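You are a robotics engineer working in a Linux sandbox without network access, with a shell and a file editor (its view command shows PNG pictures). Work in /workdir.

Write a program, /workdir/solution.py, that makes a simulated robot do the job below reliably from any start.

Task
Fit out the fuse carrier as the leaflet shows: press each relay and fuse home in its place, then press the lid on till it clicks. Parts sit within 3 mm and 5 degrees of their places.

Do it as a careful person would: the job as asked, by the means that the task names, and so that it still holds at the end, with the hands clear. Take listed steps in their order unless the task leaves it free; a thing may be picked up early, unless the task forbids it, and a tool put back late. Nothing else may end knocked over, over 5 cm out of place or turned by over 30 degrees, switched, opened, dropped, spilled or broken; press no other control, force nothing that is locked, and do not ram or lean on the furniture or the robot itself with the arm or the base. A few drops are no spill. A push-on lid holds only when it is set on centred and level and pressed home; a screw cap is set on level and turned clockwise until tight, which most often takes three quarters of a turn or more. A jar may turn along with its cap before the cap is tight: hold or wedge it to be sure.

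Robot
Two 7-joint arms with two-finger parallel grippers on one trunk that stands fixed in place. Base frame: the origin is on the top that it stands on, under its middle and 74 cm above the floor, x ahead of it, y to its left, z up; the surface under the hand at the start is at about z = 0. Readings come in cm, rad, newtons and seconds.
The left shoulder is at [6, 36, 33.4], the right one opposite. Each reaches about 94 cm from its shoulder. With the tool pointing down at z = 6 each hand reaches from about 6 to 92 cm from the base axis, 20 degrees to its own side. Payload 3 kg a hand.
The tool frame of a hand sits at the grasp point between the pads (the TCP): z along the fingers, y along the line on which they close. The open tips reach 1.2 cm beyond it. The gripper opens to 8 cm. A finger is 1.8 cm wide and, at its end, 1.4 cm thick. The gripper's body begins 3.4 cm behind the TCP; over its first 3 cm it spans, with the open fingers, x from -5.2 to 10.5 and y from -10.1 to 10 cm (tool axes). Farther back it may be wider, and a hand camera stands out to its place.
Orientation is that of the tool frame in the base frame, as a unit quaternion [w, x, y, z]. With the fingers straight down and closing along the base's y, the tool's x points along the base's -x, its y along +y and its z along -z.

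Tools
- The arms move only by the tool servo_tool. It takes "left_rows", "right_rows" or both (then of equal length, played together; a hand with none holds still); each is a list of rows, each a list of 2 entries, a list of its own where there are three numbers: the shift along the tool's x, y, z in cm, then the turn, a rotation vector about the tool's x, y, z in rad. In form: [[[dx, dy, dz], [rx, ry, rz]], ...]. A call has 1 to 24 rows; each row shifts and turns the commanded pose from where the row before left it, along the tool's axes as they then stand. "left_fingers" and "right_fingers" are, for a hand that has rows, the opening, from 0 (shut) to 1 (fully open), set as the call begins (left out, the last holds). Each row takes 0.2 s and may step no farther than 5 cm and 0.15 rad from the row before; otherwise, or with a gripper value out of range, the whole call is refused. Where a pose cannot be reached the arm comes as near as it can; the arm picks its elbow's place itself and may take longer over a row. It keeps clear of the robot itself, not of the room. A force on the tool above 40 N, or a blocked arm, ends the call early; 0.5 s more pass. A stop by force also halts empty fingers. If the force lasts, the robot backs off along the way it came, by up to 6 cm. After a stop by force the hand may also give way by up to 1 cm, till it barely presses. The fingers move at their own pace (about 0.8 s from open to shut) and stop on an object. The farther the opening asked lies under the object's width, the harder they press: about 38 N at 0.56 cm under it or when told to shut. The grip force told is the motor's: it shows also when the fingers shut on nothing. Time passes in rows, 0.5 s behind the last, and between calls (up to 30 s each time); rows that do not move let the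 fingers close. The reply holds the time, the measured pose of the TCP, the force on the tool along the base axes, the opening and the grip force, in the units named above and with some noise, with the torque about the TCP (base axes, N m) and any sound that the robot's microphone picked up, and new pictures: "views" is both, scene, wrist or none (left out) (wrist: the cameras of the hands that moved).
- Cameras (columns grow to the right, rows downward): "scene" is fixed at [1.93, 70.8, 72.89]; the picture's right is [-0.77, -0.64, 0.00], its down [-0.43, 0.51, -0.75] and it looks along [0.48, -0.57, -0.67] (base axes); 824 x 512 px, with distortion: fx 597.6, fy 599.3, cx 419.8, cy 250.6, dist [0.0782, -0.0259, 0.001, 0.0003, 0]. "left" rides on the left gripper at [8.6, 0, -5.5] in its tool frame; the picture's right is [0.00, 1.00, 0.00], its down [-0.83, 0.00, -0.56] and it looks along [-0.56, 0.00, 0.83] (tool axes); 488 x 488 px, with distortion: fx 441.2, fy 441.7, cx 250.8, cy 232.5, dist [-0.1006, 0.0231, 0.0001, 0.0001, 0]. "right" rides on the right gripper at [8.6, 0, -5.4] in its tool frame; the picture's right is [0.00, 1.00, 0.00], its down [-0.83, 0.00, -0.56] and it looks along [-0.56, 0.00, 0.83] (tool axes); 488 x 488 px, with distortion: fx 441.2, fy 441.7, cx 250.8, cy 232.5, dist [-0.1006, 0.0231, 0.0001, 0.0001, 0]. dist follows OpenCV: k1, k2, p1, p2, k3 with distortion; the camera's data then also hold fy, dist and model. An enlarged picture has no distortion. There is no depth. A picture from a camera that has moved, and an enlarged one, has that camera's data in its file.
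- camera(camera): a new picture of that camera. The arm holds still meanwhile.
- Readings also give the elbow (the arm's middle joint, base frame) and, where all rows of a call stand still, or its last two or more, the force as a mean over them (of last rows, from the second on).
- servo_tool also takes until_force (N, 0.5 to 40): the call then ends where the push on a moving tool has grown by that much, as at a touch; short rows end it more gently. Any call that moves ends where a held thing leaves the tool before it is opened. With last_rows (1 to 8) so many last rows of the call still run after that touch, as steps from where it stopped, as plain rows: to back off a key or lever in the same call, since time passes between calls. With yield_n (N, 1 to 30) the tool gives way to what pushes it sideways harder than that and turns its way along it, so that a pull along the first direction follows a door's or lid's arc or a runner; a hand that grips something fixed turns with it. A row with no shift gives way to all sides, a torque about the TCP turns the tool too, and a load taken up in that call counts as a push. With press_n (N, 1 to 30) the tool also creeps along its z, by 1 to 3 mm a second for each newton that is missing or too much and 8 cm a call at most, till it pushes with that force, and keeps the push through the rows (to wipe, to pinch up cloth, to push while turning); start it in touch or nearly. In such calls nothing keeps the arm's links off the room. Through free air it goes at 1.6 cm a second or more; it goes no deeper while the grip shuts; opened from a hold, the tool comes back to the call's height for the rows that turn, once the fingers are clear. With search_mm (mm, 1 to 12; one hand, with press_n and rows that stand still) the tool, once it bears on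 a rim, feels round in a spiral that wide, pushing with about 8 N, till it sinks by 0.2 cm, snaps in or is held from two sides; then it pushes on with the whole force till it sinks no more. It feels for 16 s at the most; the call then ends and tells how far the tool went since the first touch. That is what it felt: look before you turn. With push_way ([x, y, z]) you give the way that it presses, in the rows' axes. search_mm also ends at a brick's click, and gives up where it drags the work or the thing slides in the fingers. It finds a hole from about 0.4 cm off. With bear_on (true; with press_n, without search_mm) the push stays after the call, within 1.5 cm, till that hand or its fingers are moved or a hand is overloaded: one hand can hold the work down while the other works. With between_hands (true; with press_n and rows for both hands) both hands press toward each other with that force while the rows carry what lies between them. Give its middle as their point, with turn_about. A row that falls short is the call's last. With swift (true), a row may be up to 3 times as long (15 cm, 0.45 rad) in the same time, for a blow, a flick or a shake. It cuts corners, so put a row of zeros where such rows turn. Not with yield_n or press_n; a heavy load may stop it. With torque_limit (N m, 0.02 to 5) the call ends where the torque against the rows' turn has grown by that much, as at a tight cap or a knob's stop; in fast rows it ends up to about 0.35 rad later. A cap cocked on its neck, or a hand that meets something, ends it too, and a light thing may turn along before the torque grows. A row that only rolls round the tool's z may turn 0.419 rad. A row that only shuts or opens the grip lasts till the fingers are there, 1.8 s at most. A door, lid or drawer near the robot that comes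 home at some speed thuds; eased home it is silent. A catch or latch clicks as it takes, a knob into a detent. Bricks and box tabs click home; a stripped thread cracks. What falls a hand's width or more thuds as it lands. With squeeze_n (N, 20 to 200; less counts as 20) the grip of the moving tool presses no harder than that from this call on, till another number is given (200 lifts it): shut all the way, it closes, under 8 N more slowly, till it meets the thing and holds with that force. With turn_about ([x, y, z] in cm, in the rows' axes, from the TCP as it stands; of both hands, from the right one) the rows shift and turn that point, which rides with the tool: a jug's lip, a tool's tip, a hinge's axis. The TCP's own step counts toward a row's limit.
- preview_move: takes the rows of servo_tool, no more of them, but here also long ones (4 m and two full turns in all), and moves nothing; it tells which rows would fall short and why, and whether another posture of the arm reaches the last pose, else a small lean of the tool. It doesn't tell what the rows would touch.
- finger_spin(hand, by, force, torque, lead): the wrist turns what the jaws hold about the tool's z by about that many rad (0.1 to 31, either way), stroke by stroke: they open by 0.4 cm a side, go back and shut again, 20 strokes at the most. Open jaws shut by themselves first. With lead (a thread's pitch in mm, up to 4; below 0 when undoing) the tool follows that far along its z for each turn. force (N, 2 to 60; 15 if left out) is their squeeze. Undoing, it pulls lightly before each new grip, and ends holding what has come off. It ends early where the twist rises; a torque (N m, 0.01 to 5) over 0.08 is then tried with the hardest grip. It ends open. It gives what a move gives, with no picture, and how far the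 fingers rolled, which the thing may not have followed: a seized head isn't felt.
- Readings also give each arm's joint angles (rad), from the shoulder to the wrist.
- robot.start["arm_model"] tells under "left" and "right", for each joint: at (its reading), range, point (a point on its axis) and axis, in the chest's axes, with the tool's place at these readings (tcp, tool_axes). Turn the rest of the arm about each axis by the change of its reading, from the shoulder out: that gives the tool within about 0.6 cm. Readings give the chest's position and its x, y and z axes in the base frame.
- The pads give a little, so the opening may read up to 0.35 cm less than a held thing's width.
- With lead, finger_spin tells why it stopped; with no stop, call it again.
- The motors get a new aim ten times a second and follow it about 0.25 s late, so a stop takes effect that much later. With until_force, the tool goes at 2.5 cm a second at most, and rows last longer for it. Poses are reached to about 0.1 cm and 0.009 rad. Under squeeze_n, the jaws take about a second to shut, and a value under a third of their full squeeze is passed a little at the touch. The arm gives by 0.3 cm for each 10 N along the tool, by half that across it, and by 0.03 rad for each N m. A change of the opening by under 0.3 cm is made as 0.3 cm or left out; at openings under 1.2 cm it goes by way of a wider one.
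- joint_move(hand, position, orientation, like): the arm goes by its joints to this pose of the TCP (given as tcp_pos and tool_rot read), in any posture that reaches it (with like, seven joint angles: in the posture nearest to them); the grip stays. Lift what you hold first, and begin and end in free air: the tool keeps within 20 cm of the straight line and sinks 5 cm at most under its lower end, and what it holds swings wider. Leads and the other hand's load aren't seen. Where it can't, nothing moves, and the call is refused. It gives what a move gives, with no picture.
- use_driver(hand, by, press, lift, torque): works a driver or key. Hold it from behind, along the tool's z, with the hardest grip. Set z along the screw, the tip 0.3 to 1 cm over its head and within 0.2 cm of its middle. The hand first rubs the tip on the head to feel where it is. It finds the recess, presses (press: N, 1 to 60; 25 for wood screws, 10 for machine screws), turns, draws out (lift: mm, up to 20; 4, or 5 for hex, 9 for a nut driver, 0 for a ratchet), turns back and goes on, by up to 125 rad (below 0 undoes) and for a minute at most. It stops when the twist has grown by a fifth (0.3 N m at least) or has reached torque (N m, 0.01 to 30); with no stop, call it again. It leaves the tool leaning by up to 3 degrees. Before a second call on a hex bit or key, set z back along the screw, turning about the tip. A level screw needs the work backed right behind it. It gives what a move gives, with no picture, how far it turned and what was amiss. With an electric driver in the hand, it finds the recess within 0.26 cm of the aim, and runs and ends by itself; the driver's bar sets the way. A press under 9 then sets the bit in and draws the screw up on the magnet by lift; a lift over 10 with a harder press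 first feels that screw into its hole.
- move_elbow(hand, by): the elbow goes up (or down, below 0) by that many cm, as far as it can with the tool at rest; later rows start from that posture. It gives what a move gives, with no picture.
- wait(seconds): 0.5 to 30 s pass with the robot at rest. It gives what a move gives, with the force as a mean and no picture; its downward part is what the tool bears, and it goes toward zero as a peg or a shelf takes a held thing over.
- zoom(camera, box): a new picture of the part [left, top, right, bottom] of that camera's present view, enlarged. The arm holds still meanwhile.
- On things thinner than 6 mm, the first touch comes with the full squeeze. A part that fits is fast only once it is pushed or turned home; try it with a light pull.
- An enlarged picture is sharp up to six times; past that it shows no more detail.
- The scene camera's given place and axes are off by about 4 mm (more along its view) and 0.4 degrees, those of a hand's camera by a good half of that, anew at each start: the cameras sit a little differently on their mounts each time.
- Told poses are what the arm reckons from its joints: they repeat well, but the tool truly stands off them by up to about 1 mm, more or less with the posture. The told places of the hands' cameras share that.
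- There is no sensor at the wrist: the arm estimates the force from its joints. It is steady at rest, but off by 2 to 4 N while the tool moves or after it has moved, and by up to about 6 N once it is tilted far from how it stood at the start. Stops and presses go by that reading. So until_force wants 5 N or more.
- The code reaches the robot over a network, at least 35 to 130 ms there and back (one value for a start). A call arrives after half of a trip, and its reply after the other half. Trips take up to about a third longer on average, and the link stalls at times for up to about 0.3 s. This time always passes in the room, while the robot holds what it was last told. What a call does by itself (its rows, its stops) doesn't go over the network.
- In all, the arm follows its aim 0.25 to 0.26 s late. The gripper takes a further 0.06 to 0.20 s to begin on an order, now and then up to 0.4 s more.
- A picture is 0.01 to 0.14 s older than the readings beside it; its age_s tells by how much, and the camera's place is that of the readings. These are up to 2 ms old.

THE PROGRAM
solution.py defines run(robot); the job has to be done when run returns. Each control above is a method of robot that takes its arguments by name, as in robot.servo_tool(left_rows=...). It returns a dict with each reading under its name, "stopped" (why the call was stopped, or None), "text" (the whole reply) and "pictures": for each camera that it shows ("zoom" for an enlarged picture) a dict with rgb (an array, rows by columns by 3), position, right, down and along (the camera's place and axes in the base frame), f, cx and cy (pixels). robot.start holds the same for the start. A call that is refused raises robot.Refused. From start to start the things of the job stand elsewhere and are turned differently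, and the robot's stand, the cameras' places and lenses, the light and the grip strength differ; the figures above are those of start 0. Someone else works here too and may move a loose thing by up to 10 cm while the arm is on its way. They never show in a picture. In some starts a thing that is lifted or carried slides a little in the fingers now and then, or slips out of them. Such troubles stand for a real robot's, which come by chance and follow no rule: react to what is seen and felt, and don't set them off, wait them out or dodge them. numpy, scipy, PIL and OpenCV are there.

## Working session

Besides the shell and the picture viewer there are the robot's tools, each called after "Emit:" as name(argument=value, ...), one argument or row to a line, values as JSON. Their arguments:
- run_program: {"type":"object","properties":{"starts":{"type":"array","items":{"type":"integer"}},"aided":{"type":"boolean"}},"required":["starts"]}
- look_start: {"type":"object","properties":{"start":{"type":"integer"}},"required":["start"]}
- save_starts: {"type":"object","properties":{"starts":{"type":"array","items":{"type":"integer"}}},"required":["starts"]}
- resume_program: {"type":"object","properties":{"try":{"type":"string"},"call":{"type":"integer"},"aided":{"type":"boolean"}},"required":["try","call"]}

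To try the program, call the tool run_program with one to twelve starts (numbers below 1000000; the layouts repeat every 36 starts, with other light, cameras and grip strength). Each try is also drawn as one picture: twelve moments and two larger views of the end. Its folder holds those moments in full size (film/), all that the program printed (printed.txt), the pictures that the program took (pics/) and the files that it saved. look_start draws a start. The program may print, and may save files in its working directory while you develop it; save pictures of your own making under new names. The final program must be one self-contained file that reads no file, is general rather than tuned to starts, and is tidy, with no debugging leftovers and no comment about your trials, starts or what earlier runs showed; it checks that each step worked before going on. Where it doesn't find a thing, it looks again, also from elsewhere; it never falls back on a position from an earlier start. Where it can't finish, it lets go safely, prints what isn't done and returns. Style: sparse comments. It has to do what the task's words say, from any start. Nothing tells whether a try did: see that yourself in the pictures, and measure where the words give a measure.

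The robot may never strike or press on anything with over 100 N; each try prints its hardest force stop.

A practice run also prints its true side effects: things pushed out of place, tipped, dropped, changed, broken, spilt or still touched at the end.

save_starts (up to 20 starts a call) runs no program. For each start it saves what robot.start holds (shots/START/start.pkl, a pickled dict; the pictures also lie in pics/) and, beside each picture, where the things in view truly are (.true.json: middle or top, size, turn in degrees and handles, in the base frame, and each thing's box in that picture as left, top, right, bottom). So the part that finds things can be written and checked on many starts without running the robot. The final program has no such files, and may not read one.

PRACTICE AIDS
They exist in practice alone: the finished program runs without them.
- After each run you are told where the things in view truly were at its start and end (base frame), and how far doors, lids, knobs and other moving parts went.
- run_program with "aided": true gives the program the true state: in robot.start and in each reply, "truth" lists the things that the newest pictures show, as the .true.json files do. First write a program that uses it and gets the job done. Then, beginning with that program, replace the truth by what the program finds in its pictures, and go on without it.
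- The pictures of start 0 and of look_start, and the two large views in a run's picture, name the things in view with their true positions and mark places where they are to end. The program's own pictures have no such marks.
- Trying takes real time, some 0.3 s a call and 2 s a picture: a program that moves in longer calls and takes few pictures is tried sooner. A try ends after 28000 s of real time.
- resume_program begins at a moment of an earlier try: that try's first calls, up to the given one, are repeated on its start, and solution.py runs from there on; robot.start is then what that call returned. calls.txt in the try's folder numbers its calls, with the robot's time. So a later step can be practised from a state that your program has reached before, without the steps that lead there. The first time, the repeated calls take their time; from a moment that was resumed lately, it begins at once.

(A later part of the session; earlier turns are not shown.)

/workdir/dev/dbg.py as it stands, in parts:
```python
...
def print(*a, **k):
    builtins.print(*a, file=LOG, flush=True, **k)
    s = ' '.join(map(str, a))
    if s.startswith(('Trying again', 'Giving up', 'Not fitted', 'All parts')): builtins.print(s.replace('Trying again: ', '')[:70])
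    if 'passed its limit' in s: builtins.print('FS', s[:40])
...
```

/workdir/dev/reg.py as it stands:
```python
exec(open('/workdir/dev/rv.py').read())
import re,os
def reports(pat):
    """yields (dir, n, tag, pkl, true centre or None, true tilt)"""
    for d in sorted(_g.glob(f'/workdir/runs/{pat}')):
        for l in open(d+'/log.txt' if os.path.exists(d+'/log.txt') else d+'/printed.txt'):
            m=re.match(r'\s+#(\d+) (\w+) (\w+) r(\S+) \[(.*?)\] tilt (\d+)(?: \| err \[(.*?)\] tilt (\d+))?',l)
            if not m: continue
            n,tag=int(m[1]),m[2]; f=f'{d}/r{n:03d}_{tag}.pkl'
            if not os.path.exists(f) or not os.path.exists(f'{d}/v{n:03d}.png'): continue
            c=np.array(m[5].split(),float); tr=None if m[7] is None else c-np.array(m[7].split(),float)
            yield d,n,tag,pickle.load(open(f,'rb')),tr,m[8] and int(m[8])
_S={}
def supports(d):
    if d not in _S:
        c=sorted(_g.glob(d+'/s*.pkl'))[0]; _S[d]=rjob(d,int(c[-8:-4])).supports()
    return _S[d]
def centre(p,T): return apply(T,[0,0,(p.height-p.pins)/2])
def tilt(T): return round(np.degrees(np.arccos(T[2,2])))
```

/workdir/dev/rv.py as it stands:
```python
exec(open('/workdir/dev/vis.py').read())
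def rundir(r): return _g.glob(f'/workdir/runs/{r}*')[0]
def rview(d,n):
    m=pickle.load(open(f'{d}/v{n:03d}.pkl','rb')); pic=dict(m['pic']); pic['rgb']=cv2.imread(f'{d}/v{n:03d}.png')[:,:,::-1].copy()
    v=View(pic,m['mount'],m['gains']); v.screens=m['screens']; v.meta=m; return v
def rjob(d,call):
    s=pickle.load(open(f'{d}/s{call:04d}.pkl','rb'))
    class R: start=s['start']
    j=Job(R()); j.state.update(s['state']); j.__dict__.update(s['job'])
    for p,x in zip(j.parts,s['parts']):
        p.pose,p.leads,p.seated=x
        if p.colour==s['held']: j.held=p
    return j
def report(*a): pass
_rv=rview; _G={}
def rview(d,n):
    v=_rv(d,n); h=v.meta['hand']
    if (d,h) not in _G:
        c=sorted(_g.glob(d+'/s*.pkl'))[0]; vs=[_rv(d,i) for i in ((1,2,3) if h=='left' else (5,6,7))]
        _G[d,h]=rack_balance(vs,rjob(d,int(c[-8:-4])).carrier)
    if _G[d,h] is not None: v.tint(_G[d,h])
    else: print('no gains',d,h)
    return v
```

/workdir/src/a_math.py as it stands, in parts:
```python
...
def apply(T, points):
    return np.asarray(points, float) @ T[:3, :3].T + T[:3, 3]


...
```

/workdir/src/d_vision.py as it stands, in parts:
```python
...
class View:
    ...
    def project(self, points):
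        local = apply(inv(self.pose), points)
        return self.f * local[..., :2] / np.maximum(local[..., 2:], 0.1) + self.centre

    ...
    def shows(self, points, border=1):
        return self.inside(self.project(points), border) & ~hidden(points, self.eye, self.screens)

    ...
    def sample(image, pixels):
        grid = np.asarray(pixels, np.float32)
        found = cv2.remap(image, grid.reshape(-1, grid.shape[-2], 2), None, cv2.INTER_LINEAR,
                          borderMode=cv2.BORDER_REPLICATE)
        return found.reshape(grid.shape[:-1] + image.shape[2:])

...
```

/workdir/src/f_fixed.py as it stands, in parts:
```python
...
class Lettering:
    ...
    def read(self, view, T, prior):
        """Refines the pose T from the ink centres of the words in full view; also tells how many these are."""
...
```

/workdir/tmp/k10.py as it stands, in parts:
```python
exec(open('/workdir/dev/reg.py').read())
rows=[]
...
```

View /workdir/tmp/m.png

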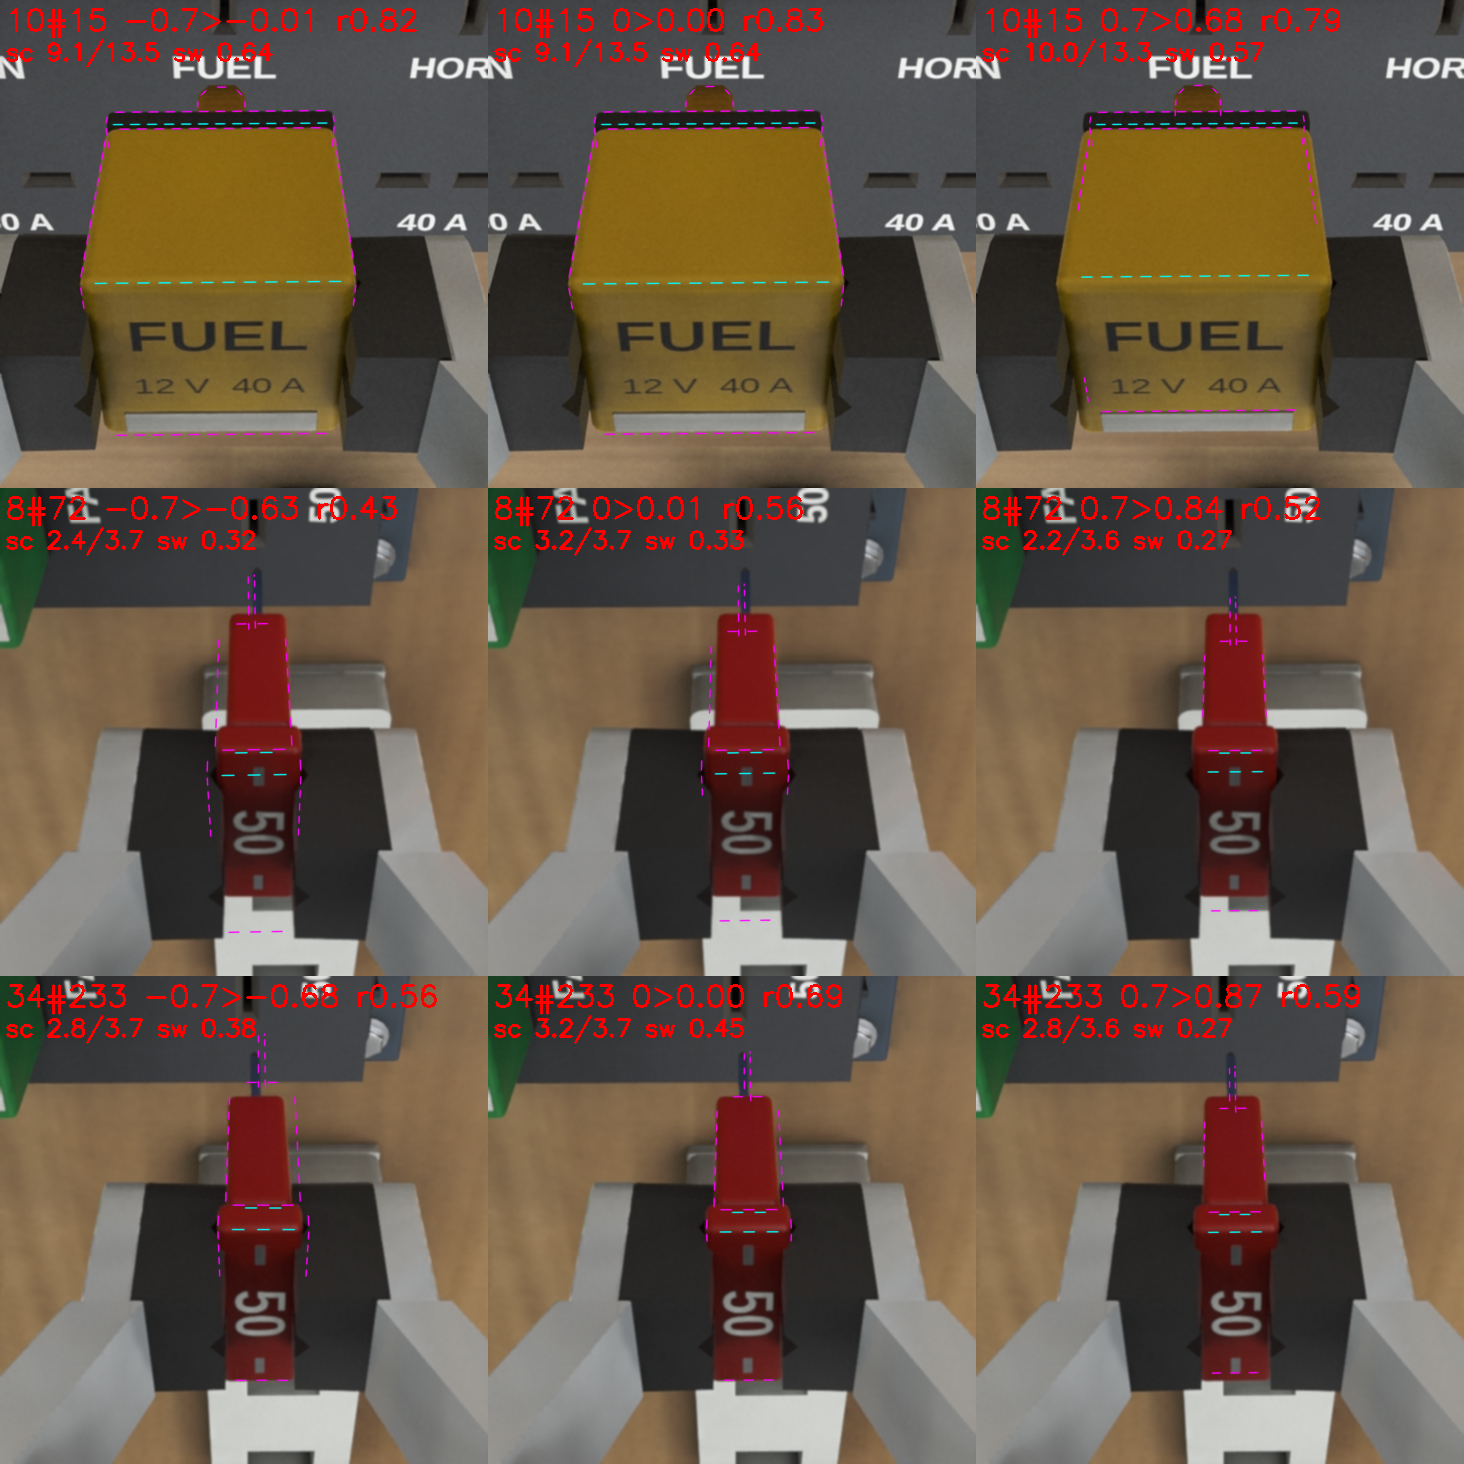

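```bash
cd /workdir && cat > tmp/k11.py <<'X'
exec(open('/workdir/dev/reg.py').read())
tops={'relay':[],'fuse':[]}; res=[]
for d,n,tag,r,tr,tt in reports('028_*'):
    p=PARTS[r['colour']]
    if tag=='seated' and r['rating']>.5:
        v=rview(d,n); T=r['T']
        a=np.arange(-1.7,1.701,.01); P=np.stack(np.meshgrid(a,a,[p.height],indexing='ij'),-1)[:,:,0]
        im=v.sample(v.rgb,v.project(apply(T,P))); ok=v.shows(apply(T,P+[0,0,.03]))
        tops[p.kind].append((im/np.median(im[150:190,100:240].max(2))*150,ok,p.colour))
out=[]
for k,cs in (('relay',['yellow','green','grey']),('fuse',['blue','red','orange'])):
    for c in cs:
        L=[t for t in tops[k] if t[2]==c]; m=sum(i*o[...,None] for i,o,_ in L)/np.maximum(sum(o for _,o,_ in L),1)[...,None]; out.append(np.clip(m,0,255).astype(np.uint8)[:,:,::-1])
        w=m.min(2)
        def edges(prof):
            g=np.gradient(prof); return [(round(-1.7+.01*i,2),round(float(g[i]),1)) for i in range(2,len(g)-2) if abs(g[i])>3 and abs(g[i])>=np.abs(g[i-2:i+3]).max()]
        if k=='relay': print(c,len(L),'x',edges(w[:110,130:210].mean(1)),'y',edges(w[58:72].mean(0)))
        else: print(c,len(L),'y',edges(w[166:175].mean(0)),'x',edges(w[:,np.r_[62:72,268:278]].mean(1)))
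cv2.imwrite('/workdir/tmp/m.png',np.hstack(out))
X
python tmp/k11.py
```

```text
yellow 15 x [(-1.26, 11.8), (-0.86, -11.7), (-0.74, -3.5)] y [(-1.36, -3.9), (-1.29, 4.0), (-1.1, 20.4), (1.1, -20.8), (1.28, -3.4), (1.36, 6.0)]
green 11 x [(-1.28, 20.5), (-1.13, 3.1), (-0.87, -21.9)] y [(-1.36, -3.9), (-1.31, 3.5), (-1.11, 31.5), (-1.03, 3.3), (1.0, -4.1), (1.12, -31.8), (1.29, -3.6), (1.36, 4.0)]
grey 11 x [(-1.38, 4.4), (-1.24, 16.6), (-0.82, -12.8)] y [(-1.38, 11.8), (-1.1, 20.1), (1.1, -20.9), (1.29, -5.0), (1.38, -6.7)]
blue 11 y [(-1.42, 9.6), (-1.21, 21.5), (-0.9, -22.3), (-0.48, 28.0), (-0.4, 6.5), (-0.33, -8.5), (-0.22, 9.2), (-0.1, -21.0), (-0.02, 21.4), (0.05, 5.8), (0.1, -26.6), (0.17, -6.9), (0.25, 25.1), (0.37, -24.5), (0.44, -7.0), (0.85, 15.7), (1.17, -16.0)] x [(-1.29, 5.7), (-1.18, 5.5), (-1.11, -4.1), (-1.01, -3.2), (-0.85, -8.1), (-0.43, -6.8), (-0.4, 4.6), (-0.36, -4.0), (-0.05, 29.7), (0.06, -29.4), (0.43, 7.7), (0.46, -5.2)]
red 11 y [(-1.43, 4.4), (-1.21, 9.8), (-1.16, 8.8), (-0.9, -9.7), (-0.85, -9.7), (-0.46, 10.1), (-0.38, 18.9), (-0.32, -3.2), (-0.26, -4.1), (-0.14, 7.5), (-0.08, -9.3), (0.01, -8.3), (0.06, 20.8), (0.11, -10.5), (0.18, -21.4), (0.26, 10.7), (0.33, 20.4), (0.38, -8.9), (0.45, -21.2), (0.86, 7.2), (0.91, 7.7), (1.18, -6.9), (1.22, -7.8), (1.41, 3.9)] x [(-1.27, 8.7), (-1.07, 4.4), (-0.99, -4.5), (-0.91, 5.0), (-0.84, -10.1), (-0.43, -7.2), (-0.4, 3.5), (-0.37, -3.4), (-0.06, 21.8), (0.06, -21.4), (0.43, 6.9), (0.46, -4.9)]
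orange 13 y [(-1.22, 10.9), (-1.16, 6.1), (-0.91, -10.2), (-0.85, -6.6), (-0.47, 6.5), (-0.3, -3.6), (-0.17, 7.5), (-0.13, -4.5), (-0.06, -4.7), (0.05, 7.4), (0.09, -5.6), (0.18, -10.7), (0.24, 7.6), (0.32, 6.8), (0.36, -7.2), (0.45, -10.7), (0.67, 3.8), (0.83, 8.7), (0.9, 5.5), (0.97, -3.9), (1.14, -8.8), (1.21, -5.2)] x [(-1.3, 3.3), (-1.19, 5.6), (-1.1, -4.7), (-0.85, -5.5), (-0.43, -5.8), (-0.4, 3.8), (-0.06, 21.4), (0.06, -21.2), (0.43, 6.5), (0.46, -4.3)]
```

View /workdir/tmp/m.png

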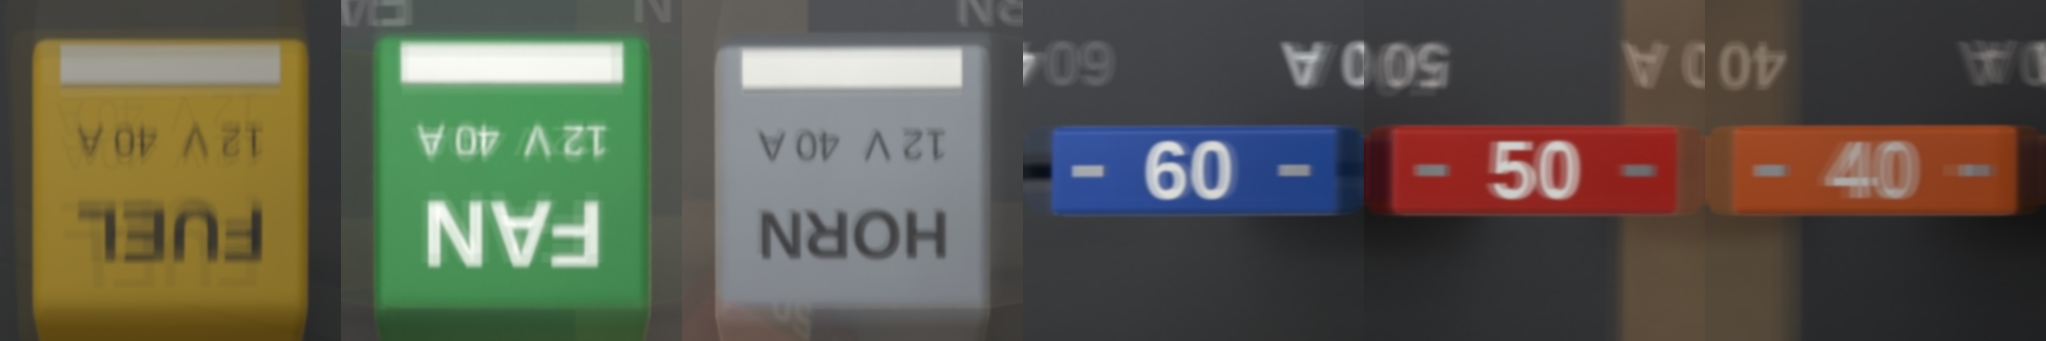

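```bash
cd /workdir && wc -l src/*.py && cat src/e_parts.py
```

```text
    92 src/a_math.py
   153 src/b_kin.py
   295 src/c_rig.py
   288 src/d_vision.py
   210 src/e_parts.py
   148 src/f_fixed.py
    56 src/g_grips.py
   190 src/h_scout.py
   258 src/i_plan.py
   492 src/j_job.py
  2182 total

# ---------------------------------------------------------------- the parts


def blade(material, root, across, width, length, tip, taper):
    outline = [(-width, 0), (-width, taper - length), (-tip, -length), (tip, -length), (width, taper - length), (width, 0)]
    return material, [np.array([*root, z]) + across * s / 2 for s, z in outline], 0.04


class Part:
    """A relay or fuse. Its frame lies under its body, z up, and is the socket's frame once it is seated."""

    def __init__(self, kind, colour, label, seat):
        self.kind, self.colour, self.name = kind, colour, f'{colour} {label} {kind}'
        self.seat = shift(*seat)
        self.pose, self.view, self.leads, self.seated = None, None, [], False
        if kind == 'relay':
            self.half, self.height, self.pins = np.array([1.4, 1.4]), 2.6, 1.1
            boxes = [(colour, (-1.39, -1.39, 0.26), (1.39, 1.39, 2.6), 0.12),
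                     ('black', (-1.4, -1.4, 0), (1.4, 1.4, 0.26), 0.05)]
            blades = [blade('brass', root, across, 0.64, 1.11, 0.36, 0.24)
                      for root, across in (((0.84, 0), Y), ((-0.84, 0), X), ((0, 0.84), X), ((0, -0.84), X))]
            self.turns = [turn(Z, a) for a in (0, 90, 180, 270)]
            self.twins = [BASE]
            self.rests = [turn(Y, 90) @ T for T in self.turns] + [BASE, turn(Y, 180)]
        else:
            self.half, self.height, self.pins = np.array([0.45, 1.46]), 2.16, 1.24
            boxes = [(colour, (-0.385, -1.415, 0), (0.385, 1.415, 1.88), 0.14),
                     (colour, (-0.45, -1.46, 1.83), (0.45, 1.46, 2.165), 0.08)]
            blades = [blade('silver', (0, y), Y, 0.82, 1.24, 0.54, 0.26) for y in (-0.83, 0.83)]
            self.turns = self.twins = [BASE, turn(Z, 180)]
            self.rests = [turn(Y, 90), turn(X, 90), BASE, turn(Y, 180)]
        self.attitudes = np.array([(turn(Z, yaw) @ rest)[:3, :3] for rest in self.rests for yaw in range(0, 360, 15)])
        self.shape = Shape(boxes, blades)
        self.middle = np.array([0, 0, (boxes[0][1][2] + self.height) / 2])
        self.corners = np.array([(x * self.half[0], y * self.half[1], z) for x in (-1, 1) for y in (-1, 1) for z in (0, self.height)]
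                                + [point for _, outline, _ in blades for point in outline[2:4]])
        self.grips = seat_grips(self)
        self.skin = np.r_[self.corners, self.shape.edges[0][::3], self.shape.faces[0][::2]]

    def solids(self, T):
        return [block(T, (*-self.half, 0), (*self.half, self.height)),
                block(T, self.corners[8:].min(0) - 0.1, self.corners[8:].max(0) * [1, 1, 0] + 0.1)]

    def blobs(self, view, keen=False):
        """Pixel centres of patches with this part's colour and about its size; if keen, also of any unknown thing of its size."""
        mask = view.likeness(self.colour) > 0.5
        if self.colour == 'grey':
            tops = view.patches(mask & (np.abs(view.rgb.max(2) / view.brightness() - 1.2) < 0.42) & (view.blueness() > 0.04), 0.9, 1.2)
            found = [view.project(view.at_height(top, 2.8) - 1.4 * Z) for top in tops]
        else:
            found = view.patches(mask, 0.9 if self.colour == 'yellow' else 0.35, 1.2)
        if keen and self.kind == 'relay':
            found += [pixel for pixel in view.patches(view.strange(), 1.2, 3.5)
                      if all(np.linalg.norm(pixel - old) > 0.5 * view.scale(view.at_height(pixel, 1.5)) for old in found)]
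        return found

    def floors(self, view, pixel, supports):
        """The heights on which a part around that pixel may be lying, the highest first."""
        around = np.array([(x, y, 0) for x in (-0.7, 0.7) for y in (-0.7, 0.7)])
        heights = sorted({0.0, *(top_of(solid) for solid in supports)}, reverse=True)
        return [z for z in heights if z in terrain(view.at_height(pixel, z + self.half[0]) + around, supports)] or [0.0]

    def spots(self, view, supports, keen=False):
        """Points on the bench where this part may be, the likeliest first."""
        found = []
        for pixel in self.blobs(view, keen)[:14]:
            floor = self.floors(view, pixel, supports)[0]
            point = view.at_height(pixel, floor + self.half[0])
            if view.shows(point[None])[0]:
                score = self.laid(view, self.attitudes, pixel, floor)[1].max()
                if keen and score < 0.5:
                    T, rating = self.locate(view, pixel, supports)
                    score, point = rating + 0.2, apply(T, self.middle)
                if score > 0.5 and all(np.linalg.norm(point - old) > 1.5 for _, old in found):
                    found.append((score, point))
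        return [point for _, point in sorted(found, key=lambda f: -f[0])]

    def locate(self, view, pixel, supports):
        """The pose of the loose part around that pixel, and how well it explains the picture."""
        fits = []
        for floor in self.floors(view, pixel, supports):
            seeds = distinct(*self.laid(view, self.attitudes, pixel, floor), 6, 35)
            fits += [self.settle([view], T, self.lying(T)) for T in self.rummage(view, seeds, floor, 0.0)]
        best, rating = max(fits, key=lambda fit: fit[1])
        room = self.room(best, supports)
        if room > 1.5 or (best[2, 2] > 0.95 and 1 < best[2, 3] < 2.2 and rating > 0.6):
            return best, rating
        leaning = [self.settle([view], T, self.leaning(T, supports)) for T in self.rummage(view, [best] + seeds, floor, 0.27)]
        bar = rating + np.interp(room, (-0.3, 0.1), (-0.1, 0.15))
        leaning = [fit for fit in leaning if fit[1] > bar and abs(self.room(fit[0], supports)) < 0.5]
        return max(leaning, key=lambda fit: fit[1], default=(best, rating))

    def laid(self, view, R, pixels, floor):
        """Poses with those rotations that lie on the floor behind those pixels, and their scores; pins sink into a rack."""
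        poses = np.tile(BASE, (len(R), 1, 1))
        poses[:, :3, :3], pixels = R, np.broadcast_to(pixels, (len(R), 2))
        lowest = floor - self.pins * (1 < floor < 2) * (R[:, 2, 2] > 0.95)
        poses[:, :3, 3] = view.at_height(pixels, lowest - (R[:, 2] @ (self.corners - self.middle).T).min(1)) - R @ self.middle
        return poses, self.shape.score(view, poses)[0]

    def rummage(self, view, seeds, floor, tilt):
        """The best few poses that a random search finds from the seeds."""
        rng, found = np.random.default_rng(0), []
        for T in seeds:
            for sigma in (1.0, 0.7, 0.4):
                jitter = rng.normal(0, sigma, (50, 5)) * (np.arange(50) > 0)[:, None]
                R = Rotation.from_rotvec(jitter[:, :3] * [tilt, tilt, 0.15]).as_matrix() @ T[:3, :3]
                pixels = view.project(apply(T, self.middle)) + jitter[:, 3:] * 0.28 * view.scale(T[:3, 3])
                poses, scores = self.laid(view, R, pixels, floor)
                T = poses[scores.argmax()]
            found.append((T, scores.max()))
        return distinct(*map(np.array, zip(*found)), 3, 10)

    def room(self, T, solids):
        points = apply(T, self.skin)
        return min((distance(points, solid).min() for solid in solids), default=9.0)

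    def levelled(self, T):
        """The pose T turned onto the nearest face and set on the bench."""
        up = T[:3, np.abs(T[2, :3]).argmax()]
        T = pose(apply(T, self.middle), cv2.Rodrigues(np.cross(up * np.sign(up[2]), Z))[0] @ T[:3, :3]) @ pose(-self.middle)
        return shift(z=-apply(T, self.corners)[:, 2].min()) @ T

    def lying(self, T):
        """A prior for a part that lies flat at the height of T."""
        up, floor = T[2, :3], apply(T, self.corners)[:, 2].min()
        return lambda P: np.r_[(P[2, :3] - up) / 0.02, (apply(P, self.corners)[:, 2].min() - floor) / 0.1]

    def leaning(self, T, supports):
        """A prior for a part that is turned about as T is and touches the bench and a support."""
        about_there, floor = near(T, 3.0, 14), apply(T, self.corners)[:, 2].min()
        close = [solid for solid in supports if self.room(T, [solid]) < 2]
        return lambda P: np.r_[about_there(P), (apply(P, self.corners)[:, 2].min() - floor) / 0.15, self.room(P, close) / 0.3]

    def squared(self, grasp):
        """The pose in the tool frame that the part takes between the pads when it is gripped about so."""
        across = grasp[:3, np.abs(grasp[1, :2]).argmax()]
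        grasp = pose(grasp[:3, 3], cv2.Rodrigues(np.cross(across * np.sign(across[1]), Y))[0] @ grasp[:3, :3])
        return shift(y=-apply(grasp, self.middle)[1]) @ grasp

    def in_hand(self, view, tool, grasp, doubt=0.06):
        """The pose in the tool frame of the part that was last held so, and its rating; it slides more readily than it turns."""
        shifts = np.array([(x, 0, z) for x in np.linspace(-1.2, 1.2, 25) for z in np.linspace(-1.2, 1.2, 25)])
        guesses, ray = [grasp], unit((apply(grasp, self.middle) - apply(inv(tool), view.eye)) * [1, 0, 1])
        for angle in (0, -14, 14, -28, 28):
            turned = turn(Y, angle) @ grasp
            scores = self.shape.sweep(view, tool @ turned, shifts @ tool[:3, :3].T) - 0.03 * np.linalg.norm(shifts, axis=1)
            guesses += [pose(shifts[scores.argmax()] + depth * ray) @ turned for depth in ((0,) if angle else (0, -0.35, 0.35, -0.7, 0.7))]
        held, fits = near(tool, (0.4, doubt, 0.4), (1.2, 4, 1.2)), []
        for guess in guesses:
            T, rating = self.settle([view], tool @ guess, lambda P: held(P @ inv(guess)), (0.25, 0.2, 0.15, 0.1, 0.08, 0.06), 0)
            cm, degrees = gap_between(grasp @ pose(self.middle), inv(tool) @ T @ pose(self.middle))
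            fits.append((inv(tool) @ T, rating + 0.08 * np.exp(-cm / 0.4) - 0.18 * ramp(degrees, 4, 12)))
        return max(fits, key=lambda fit: fit[1])

    def in_socket(self, view, seat):
        """The pose of the part if it is in that socket, home or not, and its rating."""
        fits = [self.settle([view], T, near(T, (0.15, 0.15, 0.12), 3), pins=0) for T in (seat, shift(z=0.5) @ seat)]
        return max(fits, key=lambda fit: fit[1])

    def stripe(self, view, poses):
        """For each way round that a relay could be, how much its white stripe speaks for it."""
        line = np.linspace((-1.05, -0.9, self.height), (-1.05, 0.9, self.height), 9)
        points = np.array([apply(T, line) for T in poses])
        if self.kind != 'relay' or unit(view.eye - points[0, 0]) @ poses[0, :3, 2] < 0.3 or view.shows(points).mean(1).min() < 0.5:
            return 0.0
        white = np.median(view.sample(view.rgb.min(2), view.project(points)), axis=1)
        return 12 * np.clip(white / np.median(white) - 1.06, 0, 0.2)

    def settle(self, views, T, prior, reaches=(0.5, 0.35, 0.25, 0.18, 0.12, 0.08), pins=1):
        """Refines the pose T and rates it from 0 to about 1; a relay's stripe and pins vote on which way round it is."""
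        T, _ = self.shape.fit(views, T, prior, reaches[:2])
        poses = np.array([T @ way for way in self.turns])
        votes = sum(pins * self.shape.score(view, poses)[0] + self.stripe(view, poses) for view in views)
        way = self.turns[votes.argmax()] if self.kind == 'relay' and votes.max() > votes[0] + 0.5 * (1 - pins) else BASE
        T, support = self.shape.fit(views, T @ way, lambda P: prior(P @ inv(way)), reaches[2:])
        score, area = np.mean([self.shape.score(view, T[None]) for view in views], 0)[:, 0]
        return T, score / (area + 4 * self.half[0] + 3) + 0.8 * support


def top_of(solid):
    T, half, radius = solid
    return round(inv(T)[2, 3] + half[2] + radius, 1)


def terrain(points, supports):
    """The height of the bench or of the level support at each point."""
    heights = np.zeros(len(points))
    for solid in supports:
        over = distance(points * [1, 1, 0] + Z * inv(solid[0])[2, 3], solid) <= 0
        heights[over] = np.maximum(heights[over], top_of(solid))
    return heights


def distinct(poses, scores, count, degrees):
    """The best few poses whose z axes differ by more than that angle."""
    chosen, scores = [], scores.copy()
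    while len(chosen) < count and np.isfinite(scores).any():
        chosen.append(poses[scores.argmax()])
        scores[poses[:, :3, 2] @ chosen[-1][:3, 2] > np.cos(np.radians(degrees))] = -np.inf
    return chosen


def make_parts():
    relays = [('yellow', 'FUEL', 0.0), ('green', 'FAN', 4.6), ('grey', 'HORN', -4.6)]
    fuses = [('blue', '60 A', 0.0), ('red', '50 A', 4.6), ('orange', '40 A', -4.6)]
    return ([Part('relay', colour, label, (2.4, y)) for colour, label, y in relays]
            + [Part('fuse', colour, label, (-2.8, y)) for colour, label, y in fuses])
```

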